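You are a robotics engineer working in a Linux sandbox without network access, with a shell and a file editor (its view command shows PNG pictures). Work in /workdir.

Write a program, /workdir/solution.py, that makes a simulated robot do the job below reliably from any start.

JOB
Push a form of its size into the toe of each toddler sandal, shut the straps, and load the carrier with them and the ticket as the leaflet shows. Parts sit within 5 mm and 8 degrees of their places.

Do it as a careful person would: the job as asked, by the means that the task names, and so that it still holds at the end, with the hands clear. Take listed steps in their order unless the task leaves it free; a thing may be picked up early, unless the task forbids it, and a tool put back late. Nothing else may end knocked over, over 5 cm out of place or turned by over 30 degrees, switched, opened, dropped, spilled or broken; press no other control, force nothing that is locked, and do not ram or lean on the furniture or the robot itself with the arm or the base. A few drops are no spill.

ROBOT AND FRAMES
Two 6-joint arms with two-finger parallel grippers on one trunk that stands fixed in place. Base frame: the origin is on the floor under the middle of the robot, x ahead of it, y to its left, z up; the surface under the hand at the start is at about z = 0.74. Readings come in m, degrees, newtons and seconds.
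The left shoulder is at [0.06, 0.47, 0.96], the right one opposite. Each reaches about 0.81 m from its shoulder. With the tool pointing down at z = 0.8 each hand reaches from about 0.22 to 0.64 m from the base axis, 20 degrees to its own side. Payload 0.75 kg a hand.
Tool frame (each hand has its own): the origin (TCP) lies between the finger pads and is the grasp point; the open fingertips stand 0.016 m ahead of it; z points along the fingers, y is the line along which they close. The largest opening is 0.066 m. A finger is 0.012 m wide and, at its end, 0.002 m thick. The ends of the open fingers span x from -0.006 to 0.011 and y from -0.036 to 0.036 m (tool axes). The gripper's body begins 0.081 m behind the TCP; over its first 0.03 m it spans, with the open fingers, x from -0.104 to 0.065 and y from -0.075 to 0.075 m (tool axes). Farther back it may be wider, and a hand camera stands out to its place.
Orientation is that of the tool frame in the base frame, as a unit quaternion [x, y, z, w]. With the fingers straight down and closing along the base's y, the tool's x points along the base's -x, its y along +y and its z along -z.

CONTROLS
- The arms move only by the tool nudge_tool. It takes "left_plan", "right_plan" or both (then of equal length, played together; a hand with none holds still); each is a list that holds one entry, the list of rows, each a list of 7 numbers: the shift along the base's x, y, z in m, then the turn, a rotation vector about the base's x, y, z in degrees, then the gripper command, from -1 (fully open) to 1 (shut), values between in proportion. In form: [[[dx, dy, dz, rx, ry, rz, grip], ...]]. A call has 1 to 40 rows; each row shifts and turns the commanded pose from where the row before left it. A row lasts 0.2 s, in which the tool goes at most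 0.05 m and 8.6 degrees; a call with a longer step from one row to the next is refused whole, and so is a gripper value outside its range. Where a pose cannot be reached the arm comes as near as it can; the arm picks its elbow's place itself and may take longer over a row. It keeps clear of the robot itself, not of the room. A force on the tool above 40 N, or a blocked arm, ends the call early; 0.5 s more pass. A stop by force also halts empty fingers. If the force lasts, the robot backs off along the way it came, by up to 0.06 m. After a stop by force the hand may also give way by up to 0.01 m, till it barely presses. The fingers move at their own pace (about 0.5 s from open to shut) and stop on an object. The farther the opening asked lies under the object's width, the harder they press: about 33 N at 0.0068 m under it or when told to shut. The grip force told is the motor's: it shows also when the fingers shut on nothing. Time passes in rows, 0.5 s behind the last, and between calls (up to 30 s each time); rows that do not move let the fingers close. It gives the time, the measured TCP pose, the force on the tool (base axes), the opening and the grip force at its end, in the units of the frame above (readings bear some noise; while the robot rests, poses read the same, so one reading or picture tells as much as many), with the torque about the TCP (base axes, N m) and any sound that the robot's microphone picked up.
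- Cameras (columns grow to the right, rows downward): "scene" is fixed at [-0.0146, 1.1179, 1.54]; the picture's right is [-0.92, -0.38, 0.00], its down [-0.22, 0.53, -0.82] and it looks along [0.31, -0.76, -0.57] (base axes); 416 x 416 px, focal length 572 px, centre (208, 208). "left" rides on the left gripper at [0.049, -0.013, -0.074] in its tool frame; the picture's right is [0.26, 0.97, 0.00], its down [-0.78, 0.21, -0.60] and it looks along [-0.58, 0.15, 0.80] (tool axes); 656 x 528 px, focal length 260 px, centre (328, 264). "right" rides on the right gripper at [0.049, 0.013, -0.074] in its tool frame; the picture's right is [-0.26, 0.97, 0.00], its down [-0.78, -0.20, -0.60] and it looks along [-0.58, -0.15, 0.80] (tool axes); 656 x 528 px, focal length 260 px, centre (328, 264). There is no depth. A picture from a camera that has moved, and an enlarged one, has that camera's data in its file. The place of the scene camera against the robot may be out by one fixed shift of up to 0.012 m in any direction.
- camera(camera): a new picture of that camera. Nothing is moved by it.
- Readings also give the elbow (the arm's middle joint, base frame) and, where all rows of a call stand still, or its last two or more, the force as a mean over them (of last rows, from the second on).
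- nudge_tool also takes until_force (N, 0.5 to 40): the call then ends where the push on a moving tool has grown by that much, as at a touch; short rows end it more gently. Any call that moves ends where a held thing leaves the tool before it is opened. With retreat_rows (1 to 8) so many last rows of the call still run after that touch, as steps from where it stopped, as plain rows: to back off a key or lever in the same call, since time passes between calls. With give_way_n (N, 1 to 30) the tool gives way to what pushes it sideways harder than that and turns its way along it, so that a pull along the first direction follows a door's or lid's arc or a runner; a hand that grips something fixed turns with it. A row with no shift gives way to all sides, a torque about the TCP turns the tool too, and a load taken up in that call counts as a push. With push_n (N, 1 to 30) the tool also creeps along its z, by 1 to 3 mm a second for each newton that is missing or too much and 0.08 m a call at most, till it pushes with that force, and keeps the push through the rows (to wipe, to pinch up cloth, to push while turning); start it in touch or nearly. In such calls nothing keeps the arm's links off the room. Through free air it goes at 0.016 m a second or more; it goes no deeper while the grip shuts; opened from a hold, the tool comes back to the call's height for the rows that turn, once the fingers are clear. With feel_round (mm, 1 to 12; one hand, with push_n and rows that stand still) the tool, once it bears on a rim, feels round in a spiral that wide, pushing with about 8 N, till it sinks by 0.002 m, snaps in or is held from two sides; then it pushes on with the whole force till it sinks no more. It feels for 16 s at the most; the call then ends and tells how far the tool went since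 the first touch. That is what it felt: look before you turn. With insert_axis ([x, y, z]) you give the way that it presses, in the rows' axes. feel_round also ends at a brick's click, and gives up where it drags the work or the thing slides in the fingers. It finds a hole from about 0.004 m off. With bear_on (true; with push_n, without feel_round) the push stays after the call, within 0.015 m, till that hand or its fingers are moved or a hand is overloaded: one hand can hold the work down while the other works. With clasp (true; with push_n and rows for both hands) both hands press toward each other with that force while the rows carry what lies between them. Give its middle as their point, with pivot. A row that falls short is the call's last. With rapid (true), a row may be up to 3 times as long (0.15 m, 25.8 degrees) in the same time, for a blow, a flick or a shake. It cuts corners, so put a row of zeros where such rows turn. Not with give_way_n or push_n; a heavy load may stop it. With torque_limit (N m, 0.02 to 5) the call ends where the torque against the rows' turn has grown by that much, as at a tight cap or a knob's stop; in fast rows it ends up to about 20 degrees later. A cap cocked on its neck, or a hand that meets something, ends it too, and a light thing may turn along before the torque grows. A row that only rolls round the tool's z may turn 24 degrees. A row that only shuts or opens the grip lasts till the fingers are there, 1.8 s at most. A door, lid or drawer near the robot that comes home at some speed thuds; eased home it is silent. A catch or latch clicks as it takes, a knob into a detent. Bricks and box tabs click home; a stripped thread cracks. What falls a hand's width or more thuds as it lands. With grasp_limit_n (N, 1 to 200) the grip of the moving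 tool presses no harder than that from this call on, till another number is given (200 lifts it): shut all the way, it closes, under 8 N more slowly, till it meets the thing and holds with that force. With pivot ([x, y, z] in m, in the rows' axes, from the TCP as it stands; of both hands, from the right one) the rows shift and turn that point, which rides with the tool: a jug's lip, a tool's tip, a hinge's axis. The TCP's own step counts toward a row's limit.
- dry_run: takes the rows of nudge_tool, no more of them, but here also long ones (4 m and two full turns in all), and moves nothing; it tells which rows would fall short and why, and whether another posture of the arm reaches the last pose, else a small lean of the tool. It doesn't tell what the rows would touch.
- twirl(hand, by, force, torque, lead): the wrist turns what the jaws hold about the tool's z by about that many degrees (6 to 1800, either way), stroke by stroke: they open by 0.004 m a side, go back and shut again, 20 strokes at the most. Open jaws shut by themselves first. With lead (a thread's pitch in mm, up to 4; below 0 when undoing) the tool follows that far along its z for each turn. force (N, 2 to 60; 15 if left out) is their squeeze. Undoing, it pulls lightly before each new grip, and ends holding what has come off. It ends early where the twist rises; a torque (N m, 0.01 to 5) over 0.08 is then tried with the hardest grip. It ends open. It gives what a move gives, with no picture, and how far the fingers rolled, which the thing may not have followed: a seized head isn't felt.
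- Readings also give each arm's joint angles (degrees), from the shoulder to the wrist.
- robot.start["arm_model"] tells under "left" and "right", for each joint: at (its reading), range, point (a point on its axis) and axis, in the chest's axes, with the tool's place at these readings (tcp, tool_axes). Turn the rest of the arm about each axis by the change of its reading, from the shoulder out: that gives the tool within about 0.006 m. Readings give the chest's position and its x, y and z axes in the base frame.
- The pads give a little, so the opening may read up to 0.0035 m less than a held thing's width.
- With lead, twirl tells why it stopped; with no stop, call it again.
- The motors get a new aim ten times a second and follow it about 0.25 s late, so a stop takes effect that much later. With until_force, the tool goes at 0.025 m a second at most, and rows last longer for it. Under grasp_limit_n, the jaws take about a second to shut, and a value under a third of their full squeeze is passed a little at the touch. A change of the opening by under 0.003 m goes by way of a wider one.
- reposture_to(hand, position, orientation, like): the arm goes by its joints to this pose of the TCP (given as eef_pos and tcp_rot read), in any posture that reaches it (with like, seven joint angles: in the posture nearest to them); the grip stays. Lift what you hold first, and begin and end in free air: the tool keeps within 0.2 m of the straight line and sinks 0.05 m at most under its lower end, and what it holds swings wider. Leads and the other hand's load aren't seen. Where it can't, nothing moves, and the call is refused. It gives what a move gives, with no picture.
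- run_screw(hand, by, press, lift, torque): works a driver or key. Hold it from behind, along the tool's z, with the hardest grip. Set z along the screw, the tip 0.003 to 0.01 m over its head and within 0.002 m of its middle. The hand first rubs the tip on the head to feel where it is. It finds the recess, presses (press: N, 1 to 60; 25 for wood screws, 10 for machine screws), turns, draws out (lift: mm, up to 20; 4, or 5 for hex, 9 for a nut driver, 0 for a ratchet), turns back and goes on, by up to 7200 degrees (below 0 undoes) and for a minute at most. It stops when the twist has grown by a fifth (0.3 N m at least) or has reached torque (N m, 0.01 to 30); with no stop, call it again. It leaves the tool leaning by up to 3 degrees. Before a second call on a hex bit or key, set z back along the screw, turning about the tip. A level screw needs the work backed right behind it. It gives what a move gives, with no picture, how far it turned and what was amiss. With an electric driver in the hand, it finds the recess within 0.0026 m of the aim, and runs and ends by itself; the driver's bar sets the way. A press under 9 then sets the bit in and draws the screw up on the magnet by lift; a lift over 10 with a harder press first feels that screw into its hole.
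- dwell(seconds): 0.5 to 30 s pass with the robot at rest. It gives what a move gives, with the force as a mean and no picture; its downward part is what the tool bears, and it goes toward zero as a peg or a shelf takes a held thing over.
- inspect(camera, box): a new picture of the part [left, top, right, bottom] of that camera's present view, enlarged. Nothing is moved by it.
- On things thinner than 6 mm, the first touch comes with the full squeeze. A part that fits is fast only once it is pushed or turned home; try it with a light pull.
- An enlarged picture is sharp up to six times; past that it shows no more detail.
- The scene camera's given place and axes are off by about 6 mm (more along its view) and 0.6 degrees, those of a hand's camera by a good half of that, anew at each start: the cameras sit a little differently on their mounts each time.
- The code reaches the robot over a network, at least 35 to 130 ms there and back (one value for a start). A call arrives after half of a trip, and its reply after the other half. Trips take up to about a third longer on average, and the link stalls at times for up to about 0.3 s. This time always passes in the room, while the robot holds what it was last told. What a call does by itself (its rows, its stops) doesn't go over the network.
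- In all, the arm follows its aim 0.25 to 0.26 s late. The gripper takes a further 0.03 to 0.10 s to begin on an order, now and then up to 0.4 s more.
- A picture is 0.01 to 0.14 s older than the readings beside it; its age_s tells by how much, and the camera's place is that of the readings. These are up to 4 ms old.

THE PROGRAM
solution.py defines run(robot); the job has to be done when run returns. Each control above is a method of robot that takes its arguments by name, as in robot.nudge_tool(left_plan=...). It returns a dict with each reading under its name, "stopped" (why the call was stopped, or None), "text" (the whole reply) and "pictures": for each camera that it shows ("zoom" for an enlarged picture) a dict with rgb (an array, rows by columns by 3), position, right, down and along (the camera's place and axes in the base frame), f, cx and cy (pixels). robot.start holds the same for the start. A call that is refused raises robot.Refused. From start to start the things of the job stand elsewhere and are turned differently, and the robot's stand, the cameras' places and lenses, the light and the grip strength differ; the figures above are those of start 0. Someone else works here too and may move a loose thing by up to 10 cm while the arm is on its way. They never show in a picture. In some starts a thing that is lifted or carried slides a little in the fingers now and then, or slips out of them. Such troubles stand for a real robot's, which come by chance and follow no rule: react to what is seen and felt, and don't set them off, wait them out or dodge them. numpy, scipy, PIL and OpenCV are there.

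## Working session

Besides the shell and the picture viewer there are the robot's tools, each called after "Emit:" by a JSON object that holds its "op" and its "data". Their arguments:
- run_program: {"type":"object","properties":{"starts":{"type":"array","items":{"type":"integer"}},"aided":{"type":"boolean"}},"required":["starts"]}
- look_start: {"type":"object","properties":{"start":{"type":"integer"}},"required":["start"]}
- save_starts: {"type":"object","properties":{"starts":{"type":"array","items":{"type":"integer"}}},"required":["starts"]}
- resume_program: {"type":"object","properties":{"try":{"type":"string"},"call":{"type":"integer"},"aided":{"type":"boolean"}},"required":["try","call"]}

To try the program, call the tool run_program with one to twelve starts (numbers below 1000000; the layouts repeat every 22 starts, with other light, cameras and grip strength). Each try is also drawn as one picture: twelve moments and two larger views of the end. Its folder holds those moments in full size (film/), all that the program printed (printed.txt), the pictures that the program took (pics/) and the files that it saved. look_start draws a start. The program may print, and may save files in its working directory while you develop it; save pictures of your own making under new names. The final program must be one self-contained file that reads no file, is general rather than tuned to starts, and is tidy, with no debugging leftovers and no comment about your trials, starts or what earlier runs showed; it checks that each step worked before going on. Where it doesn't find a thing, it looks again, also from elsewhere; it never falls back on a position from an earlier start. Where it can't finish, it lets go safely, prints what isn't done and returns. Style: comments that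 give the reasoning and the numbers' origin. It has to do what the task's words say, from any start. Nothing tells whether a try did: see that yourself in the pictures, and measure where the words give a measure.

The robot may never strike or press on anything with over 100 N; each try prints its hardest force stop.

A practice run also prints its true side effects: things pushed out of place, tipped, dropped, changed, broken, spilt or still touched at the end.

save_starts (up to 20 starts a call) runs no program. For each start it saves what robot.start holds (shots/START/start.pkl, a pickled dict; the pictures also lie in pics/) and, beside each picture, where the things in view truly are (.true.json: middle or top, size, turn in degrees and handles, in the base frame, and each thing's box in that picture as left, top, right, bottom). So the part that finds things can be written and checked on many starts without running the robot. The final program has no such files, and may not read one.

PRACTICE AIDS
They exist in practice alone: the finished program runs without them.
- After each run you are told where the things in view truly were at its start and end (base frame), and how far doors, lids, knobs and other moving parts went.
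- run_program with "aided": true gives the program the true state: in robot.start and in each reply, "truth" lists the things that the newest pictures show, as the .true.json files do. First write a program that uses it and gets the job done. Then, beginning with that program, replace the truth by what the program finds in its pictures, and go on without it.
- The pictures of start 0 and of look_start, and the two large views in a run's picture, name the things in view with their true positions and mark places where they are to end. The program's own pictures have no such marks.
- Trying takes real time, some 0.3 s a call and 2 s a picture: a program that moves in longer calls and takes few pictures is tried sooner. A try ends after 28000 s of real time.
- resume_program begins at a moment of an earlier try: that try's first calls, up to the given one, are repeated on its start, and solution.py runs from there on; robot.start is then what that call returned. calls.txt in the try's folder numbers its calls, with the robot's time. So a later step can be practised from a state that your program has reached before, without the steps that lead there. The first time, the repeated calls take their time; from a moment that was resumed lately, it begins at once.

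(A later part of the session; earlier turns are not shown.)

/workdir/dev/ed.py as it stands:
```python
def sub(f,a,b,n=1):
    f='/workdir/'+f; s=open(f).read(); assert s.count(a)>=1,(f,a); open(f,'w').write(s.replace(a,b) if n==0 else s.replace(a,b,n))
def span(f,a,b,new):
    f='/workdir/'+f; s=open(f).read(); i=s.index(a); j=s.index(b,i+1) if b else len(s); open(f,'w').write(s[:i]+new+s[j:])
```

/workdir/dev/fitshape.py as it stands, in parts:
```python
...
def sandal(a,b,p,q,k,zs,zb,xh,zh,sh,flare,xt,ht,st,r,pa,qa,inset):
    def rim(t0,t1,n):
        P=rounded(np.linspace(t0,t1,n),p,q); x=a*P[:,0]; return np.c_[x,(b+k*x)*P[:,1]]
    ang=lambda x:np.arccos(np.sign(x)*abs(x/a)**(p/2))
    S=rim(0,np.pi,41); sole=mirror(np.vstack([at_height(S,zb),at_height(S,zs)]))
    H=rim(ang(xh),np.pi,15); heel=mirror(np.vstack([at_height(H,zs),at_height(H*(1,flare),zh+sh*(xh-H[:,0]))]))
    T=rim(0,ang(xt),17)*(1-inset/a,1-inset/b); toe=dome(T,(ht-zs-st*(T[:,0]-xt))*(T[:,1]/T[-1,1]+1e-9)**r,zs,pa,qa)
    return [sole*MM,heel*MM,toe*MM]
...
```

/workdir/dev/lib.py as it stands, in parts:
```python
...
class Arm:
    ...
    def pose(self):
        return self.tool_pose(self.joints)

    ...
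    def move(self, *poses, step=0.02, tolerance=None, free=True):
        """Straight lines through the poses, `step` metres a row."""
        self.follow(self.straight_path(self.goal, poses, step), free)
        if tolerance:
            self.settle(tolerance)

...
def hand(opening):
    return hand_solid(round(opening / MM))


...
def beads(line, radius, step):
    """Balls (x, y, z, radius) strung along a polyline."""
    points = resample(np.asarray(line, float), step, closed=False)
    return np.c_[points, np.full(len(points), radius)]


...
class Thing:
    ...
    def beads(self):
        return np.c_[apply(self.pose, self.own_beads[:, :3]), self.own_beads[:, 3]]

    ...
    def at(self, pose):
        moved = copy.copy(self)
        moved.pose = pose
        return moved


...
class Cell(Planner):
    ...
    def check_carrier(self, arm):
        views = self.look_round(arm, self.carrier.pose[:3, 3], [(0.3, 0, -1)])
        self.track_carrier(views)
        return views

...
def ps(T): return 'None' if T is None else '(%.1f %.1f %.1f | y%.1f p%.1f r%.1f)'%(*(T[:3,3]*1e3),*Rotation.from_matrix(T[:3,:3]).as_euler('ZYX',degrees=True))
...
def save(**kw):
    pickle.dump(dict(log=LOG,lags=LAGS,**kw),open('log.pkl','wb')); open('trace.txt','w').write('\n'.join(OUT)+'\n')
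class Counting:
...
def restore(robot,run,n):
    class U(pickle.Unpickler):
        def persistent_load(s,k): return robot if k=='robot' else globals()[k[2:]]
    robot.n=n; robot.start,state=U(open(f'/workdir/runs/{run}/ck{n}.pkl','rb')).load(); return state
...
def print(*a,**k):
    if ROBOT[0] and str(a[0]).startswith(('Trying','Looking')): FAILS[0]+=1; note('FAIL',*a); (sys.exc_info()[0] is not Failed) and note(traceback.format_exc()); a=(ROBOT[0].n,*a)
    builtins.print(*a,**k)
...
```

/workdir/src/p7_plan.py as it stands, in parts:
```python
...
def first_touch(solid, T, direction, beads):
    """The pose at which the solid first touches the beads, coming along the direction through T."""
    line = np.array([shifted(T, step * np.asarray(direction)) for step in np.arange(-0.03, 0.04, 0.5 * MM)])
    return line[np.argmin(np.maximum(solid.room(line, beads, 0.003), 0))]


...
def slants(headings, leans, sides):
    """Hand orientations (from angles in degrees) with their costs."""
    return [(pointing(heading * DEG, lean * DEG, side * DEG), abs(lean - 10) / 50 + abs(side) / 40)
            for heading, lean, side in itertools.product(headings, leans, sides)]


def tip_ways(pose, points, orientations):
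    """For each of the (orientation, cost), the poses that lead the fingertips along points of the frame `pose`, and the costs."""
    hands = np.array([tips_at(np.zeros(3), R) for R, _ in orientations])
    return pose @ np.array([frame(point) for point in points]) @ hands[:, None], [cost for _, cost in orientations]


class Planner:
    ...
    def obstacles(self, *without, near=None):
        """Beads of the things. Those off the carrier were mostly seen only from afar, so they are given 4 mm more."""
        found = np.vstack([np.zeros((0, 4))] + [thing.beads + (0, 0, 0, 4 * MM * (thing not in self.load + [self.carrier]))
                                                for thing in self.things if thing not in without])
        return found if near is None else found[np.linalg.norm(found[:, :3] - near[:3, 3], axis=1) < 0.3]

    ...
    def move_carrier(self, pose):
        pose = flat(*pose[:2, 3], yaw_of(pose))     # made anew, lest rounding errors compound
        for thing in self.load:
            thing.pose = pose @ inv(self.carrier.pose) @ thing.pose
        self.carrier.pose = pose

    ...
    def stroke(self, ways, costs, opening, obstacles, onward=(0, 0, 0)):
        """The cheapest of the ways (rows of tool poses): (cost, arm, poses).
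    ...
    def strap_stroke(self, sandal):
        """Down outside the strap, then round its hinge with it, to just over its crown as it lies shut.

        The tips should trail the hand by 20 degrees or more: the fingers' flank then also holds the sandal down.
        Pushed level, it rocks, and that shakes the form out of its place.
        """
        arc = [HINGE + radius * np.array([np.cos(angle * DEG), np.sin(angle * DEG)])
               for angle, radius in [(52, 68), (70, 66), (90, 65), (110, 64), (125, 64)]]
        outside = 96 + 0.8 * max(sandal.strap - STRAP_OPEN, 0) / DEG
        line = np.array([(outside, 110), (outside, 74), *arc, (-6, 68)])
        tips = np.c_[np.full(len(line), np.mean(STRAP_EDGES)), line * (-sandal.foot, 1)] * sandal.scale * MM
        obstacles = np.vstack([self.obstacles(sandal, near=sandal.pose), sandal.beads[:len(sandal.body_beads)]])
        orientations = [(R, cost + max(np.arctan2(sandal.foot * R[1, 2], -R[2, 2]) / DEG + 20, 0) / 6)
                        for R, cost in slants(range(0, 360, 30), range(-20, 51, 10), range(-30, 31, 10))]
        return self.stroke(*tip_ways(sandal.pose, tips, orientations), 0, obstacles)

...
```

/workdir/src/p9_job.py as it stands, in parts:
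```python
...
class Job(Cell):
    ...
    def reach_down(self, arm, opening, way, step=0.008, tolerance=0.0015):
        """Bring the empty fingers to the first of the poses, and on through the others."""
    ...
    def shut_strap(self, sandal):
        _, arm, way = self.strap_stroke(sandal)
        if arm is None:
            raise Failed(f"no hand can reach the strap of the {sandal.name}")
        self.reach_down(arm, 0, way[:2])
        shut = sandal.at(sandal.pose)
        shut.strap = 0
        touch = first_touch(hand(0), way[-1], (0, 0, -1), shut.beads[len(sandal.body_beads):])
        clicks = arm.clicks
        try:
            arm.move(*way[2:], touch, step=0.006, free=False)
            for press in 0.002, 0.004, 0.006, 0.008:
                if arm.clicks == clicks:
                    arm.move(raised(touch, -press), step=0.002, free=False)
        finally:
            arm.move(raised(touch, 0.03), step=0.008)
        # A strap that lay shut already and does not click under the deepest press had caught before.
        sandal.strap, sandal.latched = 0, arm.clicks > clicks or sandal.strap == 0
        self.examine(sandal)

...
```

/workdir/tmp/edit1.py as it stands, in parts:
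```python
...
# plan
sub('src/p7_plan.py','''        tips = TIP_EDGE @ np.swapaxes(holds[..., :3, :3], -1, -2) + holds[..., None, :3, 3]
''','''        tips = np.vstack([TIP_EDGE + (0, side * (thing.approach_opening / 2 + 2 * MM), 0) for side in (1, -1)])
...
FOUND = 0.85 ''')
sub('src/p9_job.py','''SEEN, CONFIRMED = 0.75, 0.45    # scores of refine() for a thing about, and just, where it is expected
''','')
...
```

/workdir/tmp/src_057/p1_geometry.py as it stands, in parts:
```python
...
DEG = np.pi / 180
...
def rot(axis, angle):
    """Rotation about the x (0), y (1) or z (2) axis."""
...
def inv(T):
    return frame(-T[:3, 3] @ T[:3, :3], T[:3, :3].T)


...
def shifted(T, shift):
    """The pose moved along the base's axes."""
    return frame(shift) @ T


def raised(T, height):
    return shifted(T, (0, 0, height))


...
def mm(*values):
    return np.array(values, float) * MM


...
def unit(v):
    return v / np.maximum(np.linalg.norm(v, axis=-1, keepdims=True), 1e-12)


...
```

```bash
cd /workdir; cp -r src tmp/src_058; python3 - <<'E'
import sys; sys.path.insert(0,'dev')
from ed import *
P7,P9='src/p7_plan.py','src/p9_job.py'
sub(P7,'''then round its hinge with it, to just over its crown as it lies shut.''','''then round its hinge with it (angles in degrees, radii in mm) till it lies shut.''')
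sub(P7,"(110, 64), (125, 64)]]","(110, 64), (125, 64), (143, 64)]]")
sub(P7,"*arc, (-6, 68)])","*arc])")
span(P9,"        shut = sandal.at(sandal.pose)\n","        # A strap that lay shut",'''        ajar = sandal.at(sandal.pose)
        ajar.strap = 5 * DEG        # where it meets its catch
        touch = first_touch(hand(0), way[-2], unit(way[-1][:3, 3] - way[-2][:3, 3]), ajar.beads[len(sandal.body_beads):])
        # Pressed straight down, the strap jams on the finger; pressed along its arc, it would roll the sandal over.
        down = sandal.pose[:3, :3] @ rot(0, sandal.foot * 20 * DEG) @ (0, 0, -1)
        clicks = arm.clicks
        try:
            arm.move(*way[2:-1], step=0.006, free=False)
            for press in mm(0, 2.5, 5, 7.5, 10, 12.5):
                if arm.clicks == clicks:
                    arm.move(shifted(touch, press * down), step=0.002, free=False)
        finally:
            arm.move(shifted(touch, -0.004 * down), step=0.002, free=False)
            arm.move(shifted(touch, -0.03 * down), step=0.008)
''')
E
grep -n "def mm" -A3 src/p1_geometry.py; sed -n '/def shut_strap/,/self.examine(sandal)/p' src/p9_job.py
cat > dev/e14.py <<'E'
RESUME=('058_start128',162)
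def tr(j,arm,tag):
    T={t['name']:t for t in j.robot.truth or []}; print(tag,[(k[:12],t['centre'],t.get('yaw'),t.get('now')) for k,t in T.items() if 'carrier' in k or 'pink left' in k or 'large' in k and t['centre'][2]>.77])
def run(robot):
    robot=Counting(robot); j,_=restore(robot,*RESUME); s=j.sandals[0]
    j.shut_strap(s); arm=j.active; tr(j,arm,'strap')
    for press in .007,.011,.015:
        tips=[mm(-96,-8,z) for z in (110,80,50,25,18)]
        c,arm,way=j.stroke(*tip_ways(j.carrier.pose,tips,slants(range(0,360,30),range(-20,41,10),range(-30,31,10))),0,j.obstacles(j.carrier),j.carrier.pose[:3,0]*-.03)
        j.reach_down(arm,0,way); d=raised(way[-1],-.006-press); e=shifted(d,j.carrier.pose[:3,0]*-.025)
        arm.move(d,step=.003,free=False); arm.move(e,step=.002,free=False); lag=(arm.pose[:3,3]-e[:3,3])*1e3
        arm.move(raised(e,.03),step=.004,free=False); p0=j.carrier.pose
        j.move_carrier(shifted(p0,j.carrier.pose[:3,0]*-.012)); j.check_carrier(arm); print(press,c,arm.name,ps(way[-1]),lag.round(1),ps(inv(p0)@j.carrier.pose)); tr(j,arm,'drag')
    save()
E
./mk.sh e14
```

```text
83:def mm(*values):
84-    return np.array(values, float) * MM
85-
86-
    def shut_strap(self, sandal):
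        _, arm, way = self.strap_stroke(sandal)
        if arm is None:
            raise Failed(f"no hand can reach the strap of the {sandal.name}")
        self.reach_down(arm, 0, way[:2])
        ajar = sandal.at(sandal.pose)
        ajar.strap = 5 * DEG        # where it meets its catch
        touch = first_touch(hand(0), way[-2], unit(way[-1][:3, 3] - way[-2][:3, 3]), ajar.beads[len(sandal.body_beads):])
        # Pressed straight down, the strap jams on the finger; pressed along its arc, it would roll the sandal over.
        down = sandal.pose[:3, :3] @ rot(0, sandal.foot * 20 * DEG) @ (0, 0, -1)
        clicks = arm.clicks
        try:
            arm.move(*way[2:-1], step=0.006, free=False)
            for press in mm(0, 2.5, 5, 7.5, 10, 12.5):
                if arm.clicks == clicks:
                    arm.move(shifted(touch, press * down), step=0.002, free=False)
        finally:
            arm.move(shifted(touch, -0.004 * down), step=0.002, free=False)
            arm.move(shifted(touch, -0.03 * down), step=0.008)
        # A strap that lay shut already and does not click under the deepest press had caught before.
        sandal.strap, sandal.latched = 0, arm.clicks > clicks or sandal.strap == 0
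        self.examine(sandal)
```

Emit:
{"op": "resume_program", "data": {"try": "058_start128", "call": 162, "aided": true}}

```text
start 128: the program ran to its end; ended at 579 s after 48 calls; force stops 0; side effects: none; picture: runs/060_start128/film.png
truly, at the start (base frame, m): sandal carrier middle [0.536, 0.018, 0.754], turned -94.0 degrees; pink left toddler sandal middle [0.414, -0.309, 0.77], turned -175.0 degrees; large toe form middle [0.453, 0.391, 0.757], turned -149.0 degrees; pink right toddler sandal middle [0.607, 0.342, 0.77], turned 6.0 degrees; large toe form middle [0.341, 0.088, 0.757], turned -19.0 degrees; yellow left toddler sandal middle [0.546, -0.315, 0.767], turned -5.0 degrees; small toe form middle [0.445, 0.3, 0.756], turned -88.0 degrees; yellow right toddler sandal middle [0.339, 0.261, 0.767], turned 163.0 degrees; small toe form middle [0.357, -0.123, 0.756], turned 155.0 degrees; lot ticket middle [0.669, -0.265, 0.785], turned -59.0 degrees; yellow right toddler sandal strap middle [0.389, 0.232, 0.79], turned to 95.1 degrees (shut 0.0, open 125.0); pink right toddler sandal strap middle [0.543, 0.351, 0.796], turned to 95.1 degrees (shut 0.0, open 125.0); pink left toddler sandal strap middle [0.352, -0.33, 0.797], turned to 95.1 degrees (shut 0.0, open 125.0)
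truly, at the end (base frame, m): sandal carrier middle [0.535, 0.015, 0.754], turned -94.0 degrees; pink left toddler sandal middle [0.529, 0.173, 0.778], turned -93.0 degrees; large toe form middle [0.453, 0.391, 0.757], turned -149.0 degrees; pink right toddler sandal middle [0.607, 0.342, 0.77], turned 6.0 degrees; large toe form middle [0.575, 0.166, 0.779], turned -88.0 degrees; yellow left toddler sandal middle [0.546, -0.315, 0.767], turned -5.0 degrees; small toe form middle [0.445, 0.3, 0.756], turned -88.0 degrees; yellow right toddler sandal middle [0.339, 0.261, 0.767], turned 163.0 degrees; small toe form middle [0.357, -0.123, 0.756], turned 155.0 degrees; pink left toddler sandal strap middle [0.544, 0.175, 0.795], turned to -0.0 degrees (shut 0.0, open 125.0); yellow right toddler sandal strap middle [0.389, 0.232, 0.79], turned to 95.1 degrees (shut 0.0, open 125.0); leaflet middle [0.795, 0.063, 0.873], turned -93.0 degrees; pink right toddler sandal strap middle [0.543, 0.351, 0.796], turned to 95.1 degrees (shut 0.0, open 125.0); ticket stand middle [0.669, -0.265, 0.752], turned -59.0 degrees
truly, parts that move: yellow right toddler sandal strap turns from 0 (shut) to 125 (open) degrees: 95.1 at the start, 95.1 to 95.1 on the way, 95.1 at the end; pink right toddler sandal strap turns from 0 (shut) to 125 (open) degrees: 95.1 at the start, 95.1 to 95.1 on the way, 95.1 at the end; pink left toddler sandal strap turns from 0 (shut) to 125 (open) degrees: 95.1 at the start, -0 to 96.7 on the way, -0 at the end
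strap [('sandal carri', [0.537, 0.018, 0.754], -94.0, None), ('pink left to', [0.531, 0.176, 0.778], -94.0, None), ('large toe fo', [0.577, 0.169, 0.779], -88.0, None), ('pink left to', [0.546, 0.177, 0.795], None, -0.0)]
0.007 0.04467000891485924 left (444.4 16.1 775.1 | y116.4 p10.0 r180.0) [ 0.6 -0.8  0.4] (-0.3 -0.6 0.0 | y0.0 p0.0 r0.0)
drag [('sandal carri', [0.536, 0.017, 0.754], -94.0, None), ('pink left to', [0.53, 0.176, 0.778], -94.0, None), ('large toe fo', [0.576, 0.168, 0.779], -88.0, None), ('pink left to', [0.546, 0.177, 0.795], None, -0.0)]
0.011 0.04536900670166802 left (444.1 15.4 775.1 | y116.4 p10.0 r180.0) [ 3.3 -2.1  7.1] (-1.0 -1.2 0.0 | y-0.0 p0.0 r0.0)
drag [('sandal carri', [0.535, 0.017, 0.754], -94.0, None), ('pink left to', [0.529, 0.175, 0.778], -94.0, None), ('large toe fo', [0.575, 0.168, 0.779], -88.0, None), ('pink left to', [0.544, 0.177, 0.795], None, -0.0)]
0.015 0.045632010204354284 left (443.1 14.4 775.1 | y116.4 p10.0 r180.0) [ 3.1 -1.8 10. ] (0.1 -1.5 0.0 | y0.1 p0.0 r0.0)
drag [('sandal carri', [0.535, 0.015, 0.754], -94.0, None), ('pink left to', [0.529, 0.173, 0.778], -93.0, None), ('large toe fo', [0.575, 0.166, 0.779], -88.0, None), ('pink left to', [0.544, 0.175, 0.795], None, -0.0)]
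```

```bash
cd /workdir && ls && cat mk.sh && wc src/*.py && cat src/p9_job.py
```

```text
__pycache__
chk.py
dev
fm.sh
mk.sh
mont.py
pics
runs
shots
solution.py
src
start0
tab.py
tmp
tr.sh
#!/bin/bash
cd /workdir; cat src/p*.py dev/devlib.py dev/$1.py > solution.py; cat src/p*.py dev/devlib.py > dev/lib.py; python3 -m py_compile solution.py
   145    480   3595 src/p1_geometry.py
   260   1878  13901 src/p2_arm.py
   188   1080   8979 src/p3_view.py
    98    806   4999 src/p4_shapes.py
   157    816   6643 src/p5_fit.py
   433   3022  22599 src/p6_things.py
   540   4287  33698 src/p7_plan.py
   242   1563  13806 src/p8_cell.py
   555   2923  27242 src/p9_job.py
  2618  16855 135462 total


# ---------------------------------------------------------------- the job

LABEL_SEEN = 0.36           # of refine() for a label, which is small: 0.45 and up where there is one, under 0.3 elsewhere
IN_POCKET = np.r_[0.01, 0.01, 2 * MM, 0.04, 0.02, 0.1]          # how a sandal may lie, perhaps on the pocket's rim
AS_SEEN = np.r_[0.01, 0.01, 4 * MM, 0.01, 0.01, 0.05]           # how far two views may misplace the plate
IN_SLOT = np.r_[1 * MM, 1 * MM, 1 * MM, 0.02, 0.06, 0.03]
MOST_TRIES = 10
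TROUBLES = Failed, ValueError       # the latter comes of a fit or a choice that has nothing to go by


def from_behind(pose, turn, slope):
    """The direction of a look from behind a thing, turned and sloping down by these angles (degrees)."""
    return pose[:3, :3] @ rot(2, turn * DEG) @ rot(1, slope * DEG)[:, 0]


class Job(Cell):
    """The steps of the leaflet. Each raises Failed if it finds that it has not worked."""

    def __init__(self, robot):
        super().__init__(robot)
        self.tries = collections.Counter()
        self.source = None      # where the held thing was taken from
        self.inspected = False

    # -- taking and putting down

    def sight(self, thing, views, freedom=ON_TABLE):
        """Refine a thing's pose from close views; it may have been moved by a centimetre or two. Returns by how much."""
        turned = [thing.at(frame(thing.pose[:3, 3], rot(2, turn * DEG) @ thing.pose[:3, :3])) for turn in range(-15, 16, 5)]
        score, seen = max((refine(views, guess, freedom, hiding=self.in_front(thing))
                           for guess in (thing, search(views, turned, 0.02)[0][1])), key=lambda entry: entry[0])
        moved = np.dot(gap(seen.pose, thing.pose), (1, thing.radius))
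        if score < (CONFIRMED if moved < 0.005 else SEEN):
            raise Failed(f"the {thing.name} is not where it was")
        thing.pose = seen.pose
        return moved

    def check_grip(self, arm):
        low, high = self.held.held_opening
        if not low < arm.opening < high:
            raise Failed(f"the {self.held.name} is not between the fingers")

    def pick(self, arm, thing, hold, lift=True):
        self.open_up(arm)
        for last in False, False, True:         # what has been moved may still be moving
            self.travel(arm, approach(thing.pose @ hold)[-1])
            if self.sight(thing, [self.look(arm)], thing.freedom) < 0.006:
                break
            if last or self.accesses(thing, thing.pose, np.all(thing.holds == hold, axis=(1, 2)))[self.arms.index(arm)].min() > 8:
                raise Failed(f"the {thing.name} has been moved")
        way = approach(thing.pose @ hold)
        thing.tire_of(hold)
        arm.set_opening(thing.approach_opening, grasp_limit_n=thing.squeeze(hold))
        try:
            arm.move(way[2], way[1], step=0.012, tolerance=0.0018)
            arm.move(way[0], step=0.005, tolerance=0.0013)
            arm.set_opening(0)
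            self.held, self.hold, self.source = thing, inv(thing.pose) @ arm.pose, thing.pose
            self.check_grip(arm)
            if lift:
                arm.move(way[1], raised(way[0], CARRYING_HEIGHT + 0.002), step=0.007)
                self.check_grip(arm)
        except Failed:
            self.let_go(arm, thing.approach_opening, way[1:])
            raise

    def let_go(self, arm, opening, way):
        self.held = None
        arm.set_opening(opening, grasp_limit_n=200)
        arm.move(*way, step=0.008)

    def put_down(self, arm, pose, look=True):
        thing = self.held
        self.travel(arm, raised(pose @ self.hold, CARRYING_HEIGHT + 0.005))
        if look:
            self.sight_held(arm)
        way = approach(pose @ self.hold)
        arm.move(way[1], step=0.008, tolerance=0.001)
        arm.move(raised(way[0], -0.0015), step=0.004, free=False)
        thing.pose = pose
        self.let_go(arm, thing.approach_opening, way[1:])

    def slide(self, arm, thing, hold, motion, pressed=0.0):
        """Take hold of the thing and move it level, without lifting it."""
        self.pick(arm, thing, hold, lift=False)
        start = raised(arm.goal, -pressed)
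        try:
            arm.move(start, motion @ start, step=0.002, free=False)
        finally:
            self.let_go(arm, thing.approach_opening, approach(raised(arm.goal, pressed))[1:])

    def fetch(self, thing, goals):
        """Take up the thing by a hold that suits its use, by way of a stop if need be. Returns the arm."""
        for _ in range(4):
            cost, arm, hold, stop = self.transfer(thing, goals)
            if cost == np.inf:
                break
            self.pick(arm, thing, hold)
            if stop is None:
                return arm
            self.put_down(arm, stop, look=isinstance(thing, Sandal))
        raise Failed(f"no hand can bring the {thing.name} to its place")

    def sight_held(self, arm, hiding=()):
        """See how the held thing lies between the fingers. Returns the view."""
        self.check_grip(arm)
        view = self.look(arm)
        self.held.pose = view.tool @ inv(self.hold)
        pose, share, _ = fit_outline([view], self.held, self.held.reaches, self.held.play, view.tool, hiding)
        if share < 0.12:
            raise Failed(f"the {self.held.name} has turned in the fingers")
        self.held.pose, self.hold = pose, inv(pose) @ view.tool
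        return view

    def reach_down(self, arm, opening, way, step=0.008, tolerance=0.0015):
        """Bring the empty fingers to the first of the poses, and on through the others."""
        self.open_up(arm)
        if opening < FULL_OPENING:
            arm.set_opening(opening)
        self.travel(arm, way[0])
        arm.settle(0.006)
        arm.move(*way[1:], step=step, tolerance=tolerance)

    # -- the carrier

    def make_easy(self, cost_of, easy):
        """Move the carrier to where the next stage is easier, if that is worth it."""
        cost, shift = self.best_shift(cost_of, easy)
        if cost > easy + 3:
            effort, *plan = self.draw_plan()
            with self.supposing():
                if effort < cost:
                    self.move_carrier(plan[-1])
                    effort += self.best_shift(cost_of, easy)[0]
            if effort < cost:
                self.draw_carrier(*plan)
                _, shift = self.best_shift(cost_of, easy)
        if shift:
            self.push_carrier(shift)

    def draw_carrier(self, arm, sandal, hold, pose):
        self.homes.setdefault(self.carrier, self.carrier.pose)
        try:
            self.slide(arm, sandal, hold, pose @ inv(self.carrier.pose), 0.002)
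        finally:
            self.move_carrier(pose)
        self.check_carrier(arm)
        self.examine(sandal)
        if sandal not in self.load:
            raise Failed(f"the {sandal.name} has left its pocket")

    def push_carrier(self, shift):
        self.homes.setdefault(self.carrier, self.carrier.pose)
        pose = self.pushed_pose(shift)
        for thing in self.in_the_way(pose):
            _, arm, hold, stop = self.aside_plan(thing, shift)
            if arm is not None:
                self.pick(arm, thing, hold)
                self.put_down(arm, stop, look=isinstance(thing, Sandal))
        _, arm, way = self.carrier_stroke(shift)
        if arm is None:
            raise Failed("no hand can push the carrier")
        self.reach_down(arm, FULL_OPENING, way[:-1], 0.012)
        along = unit(way[-1][:3, 3] - way[-2][:3, 3])
        edge = beads(apply(self.carrier.pose, ring(*PLATE_HALF, PLATE_TOP)), 0, MM)
        touch = first_touch(hand(FULL_OPENING), way[-1], along, np.vstack([edge] + [thing.beads for thing in self.load]))
        end = shifted(touch, abs(shift) * along)
        try:
            arm.move(touch, end, step=0.005, free=False)
            lag = (end[:3, 3] - arm.pose[:3, 3]) @ along        # the soft arm trails by about 1 mm for each newton
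            arm.move(shifted(end, np.clip(lag, 0, 0.012) * along), step=0.005, free=False)
        finally:
            self.move_carrier(pose)
            arm.move(shifted(arm.pose, -0.012 * along), step=0.008)
        self.check_carrier(arm)

    def way_home(self):
        """The shift that brings the carrier back to about where it stood, as far as a hand can; 0 if it is near enough."""
        whole = (inv(self.carrier.pose) @ self.homes.get(self.carrier, self.carrier.pose))[1, 3]
        shifts = [whole * share for share in (1, 0.8, 0.6, 0.4) if abs(whole * share) > 0.02]
        return next((shift for shift in shifts if self.carrier_stroke(shift)[0] < 4), 0)

    # -- sandals

    def examine(self, sandal):
        """Look at a sandal on the carrier from two sides; it is part of the load while it sits in its pocket."""
        views = self.look_round(self.nearest_arm(sandal.pose[:3, 3]), apply(sandal.pose, sandal.middle),
                                [from_behind(sandal.pose, turn, 58) for turn in (-50, 50)])
        self.track_carrier(views)
        if sandal in self.load:
            self.load.remove(sandal)
        self.sight(sandal, views, IN_POCKET)
        angle = sandal.strap_angle(views)
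        sandal.latched &= angle < 20 * DEG
        sandal.strap = 0 if angle < 20 * DEG else angle if angle < 55 * DEG else sandal.strap_rest      # a raised strap springs to its rest
        if self.is_seated(sandal, views):
            sandal.pose = flat(*sandal.pose[:2, 3], yaw_of(sandal.pose), self.carrier.place_of(sandal)[2, 3])
            self.load.append(sandal)

    def is_seated(self, sandal, views):
        """A pocket has 3 mm of play and is 5 mm deep, so a sandal that is level and low and near enough is in it.

        Two views may misjudge a height by 2 mm, but then they misjudge the plate's as well.
        """
        plate = fit_outline(views, self.carrier, (6, 4, 2), AS_SEEN, hiding=self.in_front(self.carrier))[0]
        off = inv(self.carrier.at(plate).place_of(sandal)) @ sandal.pose
        ends = box((-70, 70), (-25, 25), [0]) * sandal.scale * MM
        errors = apply(off, ends) - ends
        return np.abs(errors[:, :2]).max() < 4.5 * MM and errors[:, 2].max() < 4.6 * MM     # the soles' edges stand 2 mm high

    def seat(self, sandal):
        if sandal.pose is None:
            raise Failed(f"the {sandal.name} is not to be seen")
        if gap(sandal.pose, self.carrier.place_of(sandal))[0] < 0.02:       # a second look, before it is taken out again
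            self.examine(sandal)
            if sandal in self.load:
                return
        if self.seating_cost(sandal) > 3:
            self.make_easy(lambda: self.seating_cost(sandal) + min(self.stuffing_cost(sandal), 25), 6)
        arm = self.fetch(sandal, self.accesses(sandal, self.carrier.place_of(sandal)))
        self.put_down(arm, self.carrier.place_of(sandal))
        self.examine(sandal)

    # -- forms

    def clear(self, form):
        """Push a form out into the open. Returns whether there was a way."""
        _, arm, way, shift = self.clearing_stroke(form)
        if arm is None:
            return False
        self.reach_down(arm, 0, way)
        touch = first_touch(hand(0), way[-1], unit(shift), form.beads)
        arm.move(touch, shifted(touch, shift), step=0.004, free=False)
        arm.move(shifted(touch, shift - 0.012 * unit(shift)), step=0.008)
        form.pose = self.laid(form.at(shifted(form.pose, shift))).pose
        self.recover()
        return True

    def insert_form(self, sandal):
        lost = [form for form in self.forms if form.size == sandal.size and form.pose is None]
        if lost and self.sight_form(sandal, lost[0]):       # it has dropped just where it was to go
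            return self.forms.remove(lost[0])
        self.make_easy(lambda: self.stuffing_cost(sandal), 6.5)
        forms = self.forms_for(sandal)
        if not forms:
            raise Failed(f"no form {sandal.size} is to be seen")
        if min(self.accesses(form, form.pose).min() for form in forms) > 8 and any(map(self.clear, forms)):
            return
        goals = self.insertions(forms[0], sandal)
        form = min(forms, key=lambda form: self.transfer(form, goals)[0])
        arm = self.fetch(form, goals)
        for again in True, False:
            _, way = self.insertion(arm, form, sandal, self.hold, 30)
            if way is None:
                raise Failed(f"the {form.name} lies badly in the fingers")
            if again:
                self.travel(arm, raised(way[-1], 0.02))
                view = self.sight_held(arm)
                seen = refine([view], sandal, np.r_[1.5 * MM, 1.5 * MM, 1e-5, 1e-5, 1e-5, 0.01], hiding=self.in_front(sandal))
                if seen[0] > SEEN:      # the form may hide most of it
                    sandal.pose = seen[1].pose
        arm.move(way[-1], step=0.008, tolerance=0.0008)
        try:
            arm.move(*way[-2:5:-1], step=0.004, tolerance=0.0012)
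            arm.move(*way[5::-1], step=0.004, free=False)
            self.check_grip(arm)
        except Failed:
            arm.move(*way[len(way) // 2:], step=0.006)
            raise
        self.let_go(arm, arm.opening + 0.007, way[1::2] + way[-1:])
        released = inv(sandal.pose) @ way[0] @ inv(self.hold)
        sandal.form = form.at(frame((released[0, 3], 0, FOOTBED * sandal.scale * MM)))
        self.forms.remove(form)

    def sight_form(self, sandal, form):
        """Look for the form's label in the sandal; note where the form lies and whether it is home. Returns if it is there."""
        views = self.look_round(self.nearest_arm(sandal.pose[:3, 3]), apply(sandal.pose, sandal.middle),
                                [from_behind(sandal.pose, turn, 72) for turn in (-50, 50)], 0.1)
        self.sight(sandal, views, np.r_[0.01, 0.01, 1e-5, 1e-5, 1e-5, 0.05])
        label, strap = Label(sandal.size), sandal.placed[len(sandal.parts):]
        guesses = [[label.at(sandal.pose @ frame(mm(x, 0, FOOTBED) * sandal.scale, rot(2, turn * DEG)) @ frame(-label.middle * (1, 1, 0)))
                    for turn in range(-24, 25, 6)] for x in (-45, -22, 1)]
        score, label = max((refine(views, search(views, near, 0.014, strap)[0][1], hiding=strap) for near in guesses),
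                           key=lambda entry: entry[0])
        if score > LABEL_SEEN:
            sandal.form = form.at(inv(sandal.pose) @ label.pose)
        return score > LABEL_SEEN

    def push_form(self, sandal):
        """The limits leave a margin for the measurement and for the jolt of the strap; they ease as the rounds go by."""
        beyond = 0.004      # the sandal first gives way in its pocket
        for rounds_left in range(11, -1, -1):
            if not self.sight_form(sandal, sandal.form):
                self.forms.append(sandal.form)
                sandal.form = None
                raise Failed(f"no form lies upright in the {sandal.name}")
            short, aside, turn = sandal.form_errors
            straight = max(aside / (5 * MM), turn / (8 * DEG)) < np.interp(rounds_left, (4, 10), (0.85, 0.62))
            sandal.stuffed = short < 1.5 * MM and straight or not rounds_left and short < 5 * MM
            if sandal.stuffed or not rounds_left:
                return
            if short < 1.5 * MM or short < 8 * MM and turn > 6 * DEG and turn > short / MM * 1.5 * DEG:
                self.straighten(sandal, rounds_left > 2)
            else:
                self.shove(sandal, beyond)
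                beyond = min(beyond + MM, 0.006)

    def shove(self, sandal, beyond):
        self.make_easy(lambda: self.pushing_cost(sandal), 7)
        form = sandal.form.at(sandal.pose @ sandal.form.pose)
        _, arm, way = self.form_stroke(sandal, form)
        if arm is None:
            raise Failed(f"no hand can push the {form.name}")
        ahead = unit(way[-1][:3, 3] - way[-2][:3, 3])
        end = shifted(first_touch(hand(PUSHING_OPENING), way[-1], ahead, form.at(sandal.form_home).beads), beyond * ahead)
        self.reach_down(arm, PUSHING_OPENING, way[:2], 0.006, 0.0013)
        arm.move(*way[2:6], end, step=0.003, free=False)
        arm.move(shifted(end, -0.012 * ahead), raised(shifted(end, -0.016 * ahead), 0.035), step=0.008)

    def straighten(self, sandal, may_lever):
        """Swing the form's rear about its nose, to where its offset and its turn use like shares of what is allowed.

        A nose that is too far aside for that is levered back: the rear is swung to its side, against the
        edge of the toe cap and a little farther.
        """
        lying, nose = sandal.form.pose, mm(FORM_HALF_LENGTH, 0, 0) * sandal.scale
        place = apply(lying, nose)
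        turn = place[1] / (nose[0] + 5 * MM / (8 * DEG))
        if may_lever and abs(place[1]) > 6 * MM:
            way_off, lever = np.sign(place[1]), place[0] - VAMP_EDGE * sandal.scale * MM
            at_edge = max(way_off * (place[1] - lever * np.tan(yaw_of(lying))), FORM_PLAY * sandal.scale * MM)
            place[1], turn = 0, -way_off * np.arctan(at_edge / lever)
        goal, rear = frame(place, rot(2, turn)) @ frame(-nose), -0.85 * nose
        side = np.sign(apply(lying, rear)[1] - apply(goal, rear)[1])
        _, arm, way = self.side_stroke(sandal, sandal.form.at(sandal.pose @ lying), side)
        if arm is None:
            raise Failed(f"no hand can straighten the {sandal.form.name}")
        end = first_touch(hand(0), way[-1], -side * sandal.pose[:3, 1], sandal.form.at(sandal.pose @ goal).beads)
        self.reach_down(arm, 0, way[:2], 0.006, 0.001)
        arm.move(way[2], end, step=0.003, free=False)
        arm.move(way[2], way[0], step=0.006)

    # -- straps

    def shut_strap(self, sandal):
        _, arm, way = self.strap_stroke(sandal)
        if arm is None:
            raise Failed(f"no hand can reach the strap of the {sandal.name}")
        self.reach_down(arm, 0, way[:2])
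        ajar = sandal.at(sandal.pose)
        ajar.strap = 5 * DEG        # where it meets its catch
        touch = first_touch(hand(0), way[-2], unit(way[-1][:3, 3] - way[-2][:3, 3]), ajar.beads[len(sandal.body_beads):])
        # Pressed straight down, the strap jams on the finger; pressed along its arc, it would roll the sandal over.
        down = sandal.pose[:3, :3] @ rot(0, sandal.foot * 20 * DEG) @ (0, 0, -1)
        clicks = arm.clicks
        try:
            arm.move(*way[2:-1], step=0.006, free=False)
            for press in mm(0, 2.5, 5, 7.5, 10, 12.5):
                if arm.clicks == clicks:
                    arm.move(shifted(touch, press * down), step=0.002, free=False)
        finally:
            arm.move(shifted(touch, -0.004 * down), step=0.002, free=False)
            arm.move(shifted(touch, -0.03 * down), step=0.008)
        # A strap that lay shut already and does not click under the deepest press had caught before.
        sandal.strap, sandal.latched = 0, arm.clicks > clicks or sandal.strap == 0
        self.examine(sandal)

    # -- the ticket

    def sight_ticket(self, slot):
        """Look from two sides at the ticket as it stands in a slot."""
        self.ticket.pose = slot
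        return self.look_round(self.nearest_arm(slot[:3, 3]), apply(slot, self.ticket.middle), SIDE_BY_SIDE, 0.08)

    def corner_first(self, arm, slot):
        """The way into a slot, which is only 2 mm longer than the ticket is wide.

        The ticket goes in tilted, one corner first; that corner is brought against the slot's end, and the
        card is stood up on it. The numbers are the corner's sideways offset and height (mm), and the tilt.
        """
        stations = [(-3, 22, 10), (-3, 11, 10), (1.2, 11, 10), (1.5, 11, 0), (0.7, 6, 0), (0, 1, 0)]
        ways = [slot @ np.array([frame(mm(0, side * (27 + out), z), rot(0, -side * tilt * DEG)) @ frame(mm(0, -side * 27, 0))
                                 for out, z, tilt in stations]) @ self.hold for side in (1, -1)]
        return max(ways, key=lambda way: arm.margin(way).min())

    def slot_in(self, arm, block):
        """Put the held ticket into the slot of the holder or the stand, and let go."""
        for _ in range(4):
            way = self.corner_first(arm, block.pose)
            if gap(arm.goal, way[0])[0] > 0.02:
                self.travel(arm, raised(way[0], 0.008))
            arm.move(raised(way[0], 0.002), step=0.005, tolerance=0.0015)
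            view = self.sight_held(arm)
            pose, share, length = fit_outline([view], block, (8, 4, 2), np.r_[2 * MM, 4 * MM, 1e-5, 1e-5, 1e-5, 0.01],
                                              hiding=self.ticket.placed)
            if share * length > 0.015:
                block.pose = pose
            way = self.corner_first(arm, block.pose)
            arm.move(way[0], step=0.004, tolerance=0.001)
            arm.move(*way[1:-1], step=0.002, free=False)
            self.sight_held(arm, block.placed)
            x, _, z = (inv(block.pose) @ self.ticket.pose)[:3, 3]
            if abs(x) < 0.005 and z < SLOT_DEPTH - 0.005:
                arm.move(raised(way[-1], 0.006 - z), step=0.002, free=False)
                self.ticket.pose = block.pose
                return self.let_go(arm, FULL_OPENING, approach(way[-1])[2:])
            arm.move(raised(way[-1], SLOT_DEPTH + 0.008), step=0.004)
        raise Failed("the ticket does not go into the slot")

    def sight_stand(self):
        views = self.sight_ticket(self.ticket.pose)
        self.sight(self.stand, views)
        self.ticket.pose = raised(self.stand.pose, Ticket.rest)
        self.sight(self.ticket, views, IN_SLOT)

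    def move_stand(self, thing, arm, hold, pose):
        self.homes.setdefault(self.stand, self.stand.pose)
        self.slide(arm, thing, hold, pose @ inv(self.stand.pose))
        self.stand.pose, self.ticket.pose = pose, raised(pose, Ticket.rest)
        self.sight_stand()

    def load_ticket(self):
        ticket = self.ticket
        if ticket.pose is None:
            raise Failed("the ticket is not to be seen")
        if gap(ticket.pose, self.carrier.pose @ Carrier.slot)[0] < 0.03:
            return self.examine_ticket(self.carrier.pose @ Carrier.slot)
        self.sight_stand()
        for _ in range(2):
            if self.best_shift(self.ticket_cost, 4)[0] > 9 and (plan := self.stand_plan()):
                self.move_stand(*plan)
        self.make_easy(self.ticket_cost, 4)
        cost, arm, hold, slot = self.ticket_plan()
        if cost == np.inf:
            raise Failed("no hand can bring the ticket to its holder")
        self.pick(arm, ticket, hold)
        self.sight_held(arm)
        holder = Holder().at(self.carrier.pose @ slot)
        self.slot_in(arm, holder)
        self.examine_ticket(holder.pose)

    def examine_ticket(self, slot):
        """The ticket is part of the load while it stands in the holder; on top of it, it would be 16 mm higher."""
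        ticket = self.ticket
        if ticket in self.load:
            self.load.remove(ticket)
        self.sight(ticket, self.sight_ticket(slot), IN_SLOT * 3)
        off = inv(slot) @ ticket.pose
        if np.abs(apply(off, ticket.middle) - ticket.middle).max() > 6 * MM or tilt_of(off) > 10 * DEG:
            raise Failed("the ticket does not stand in its holder")
        ticket.pose = slot
        self.load.append(ticket)

    # -- the whole

    def free_hand(self, arm):
        """Put back what the hand still holds, and open it."""
        with contextlib.suppress(Failed):       # fingers that have lost their load may take a moment to shut
            arm.send([arm.command] * 4)
        if self.held:
            with contextlib.suppress(Failed):
                self.check_grip(arm)
                if self.held is self.ticket:
                    self.slot_in(arm, Holder().at(self.source))
                else:
                    self.put_down(arm, self.source, look=False)
        if self.held:
            self.held = None
            arm.set_opening(max(arm.opening + 0.007, 0.01), grasp_limit_n=200)
        self.open_up(arm)

    def recover(self):
        """Free the hand, and look where everything is now."""
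        for _ in range(3):
            try:
                if self.active:
                    self.free_hand(self.active)
                return self.survey()
            except TROUBLES as failure:
                print(f"Looking round: {failure}.")

    def due(self):
        """The next step for each sandal and for the ticket, in the leaflet's order: (what for, step, *things)."""
        for sandal in self.sandals:
            if sandal not in self.load:
                yield f"seat the {sandal.name}", self.seat, sandal
            elif not sandal.form:
                yield f"put a form into the {sandal.name}", self.insert_form, sandal
            elif not sandal.stuffed:
                yield f"push the form home in the {sandal.name}", self.push_form, sandal
            elif not sandal.latched:
                yield f"shut the strap of the {sandal.name}", self.shut_strap, sandal
        if self.ticket not in self.load:
            yield "put the ticket into its holder", self.load_ticket
        if shift := self.way_home():
            yield "push the carrier back", self.push_carrier, shift
        if not self.inspected:
            yield "check the load", self.inspect_load

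    def attempt(self, aim, step, *things):
        self.tries[aim] += 1
        try:
            step(*things)
        except TROUBLES as failure:
            print(f"Trying to {aim}: {failure}.")
            for form in self.forms:
                form.allow_for_falls()
            self.recover()

    def begin(self):
        for last in False, False, True:
            try:
                self.calibrate()
                break
            except TROUBLES as failure:
                if last:
                    raise
                print(f"Calibrating: {failure}.")
        self.recover()

    def inspect_load(self):
        """A last look from each hand."""
        self.check_load([view for arm in self.arms for view in self.check_carrier(arm)])
        if any(sandal not in self.load for sandal in self.sandals):
            raise Failed("not all sandals are in their pockets")
        self.examine_ticket(self.ticket.pose)
        self.inspected = True

    def work(self):
        """The steps build on each other, so the work ends at the first that cannot be done."""
        while (entry := next(self.due(), None)) and self.tries[entry[0]] < MOST_TRIES:
            self.attempt(*entry)

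    def finish(self):
        """Leave the hands empty and clear, and tell what is not done."""
        with contextlib.suppress(*TROUBLES):
            if self.active:
                self.free_hand(self.active)
                self.park()
        undone = [aim for aim, *_ in self.due()]
        undone += [f"set the form straight in the {sandal.name}" for sandal in self.sandals
                   if sandal.stuffed and np.any(np.greater(sandal.form_errors, (5 * MM, 5 * MM, 8 * DEG)))]
        print(f"Not done: {'; '.join(undone)}." if undone else "The carrier is loaded.")


def run(robot):
    job = Job(robot)
    try:
        job.begin()
        job.work()
    except TROUBLES as failure:
        print(f"Giving up: {failure}.")
    job.finish()
```

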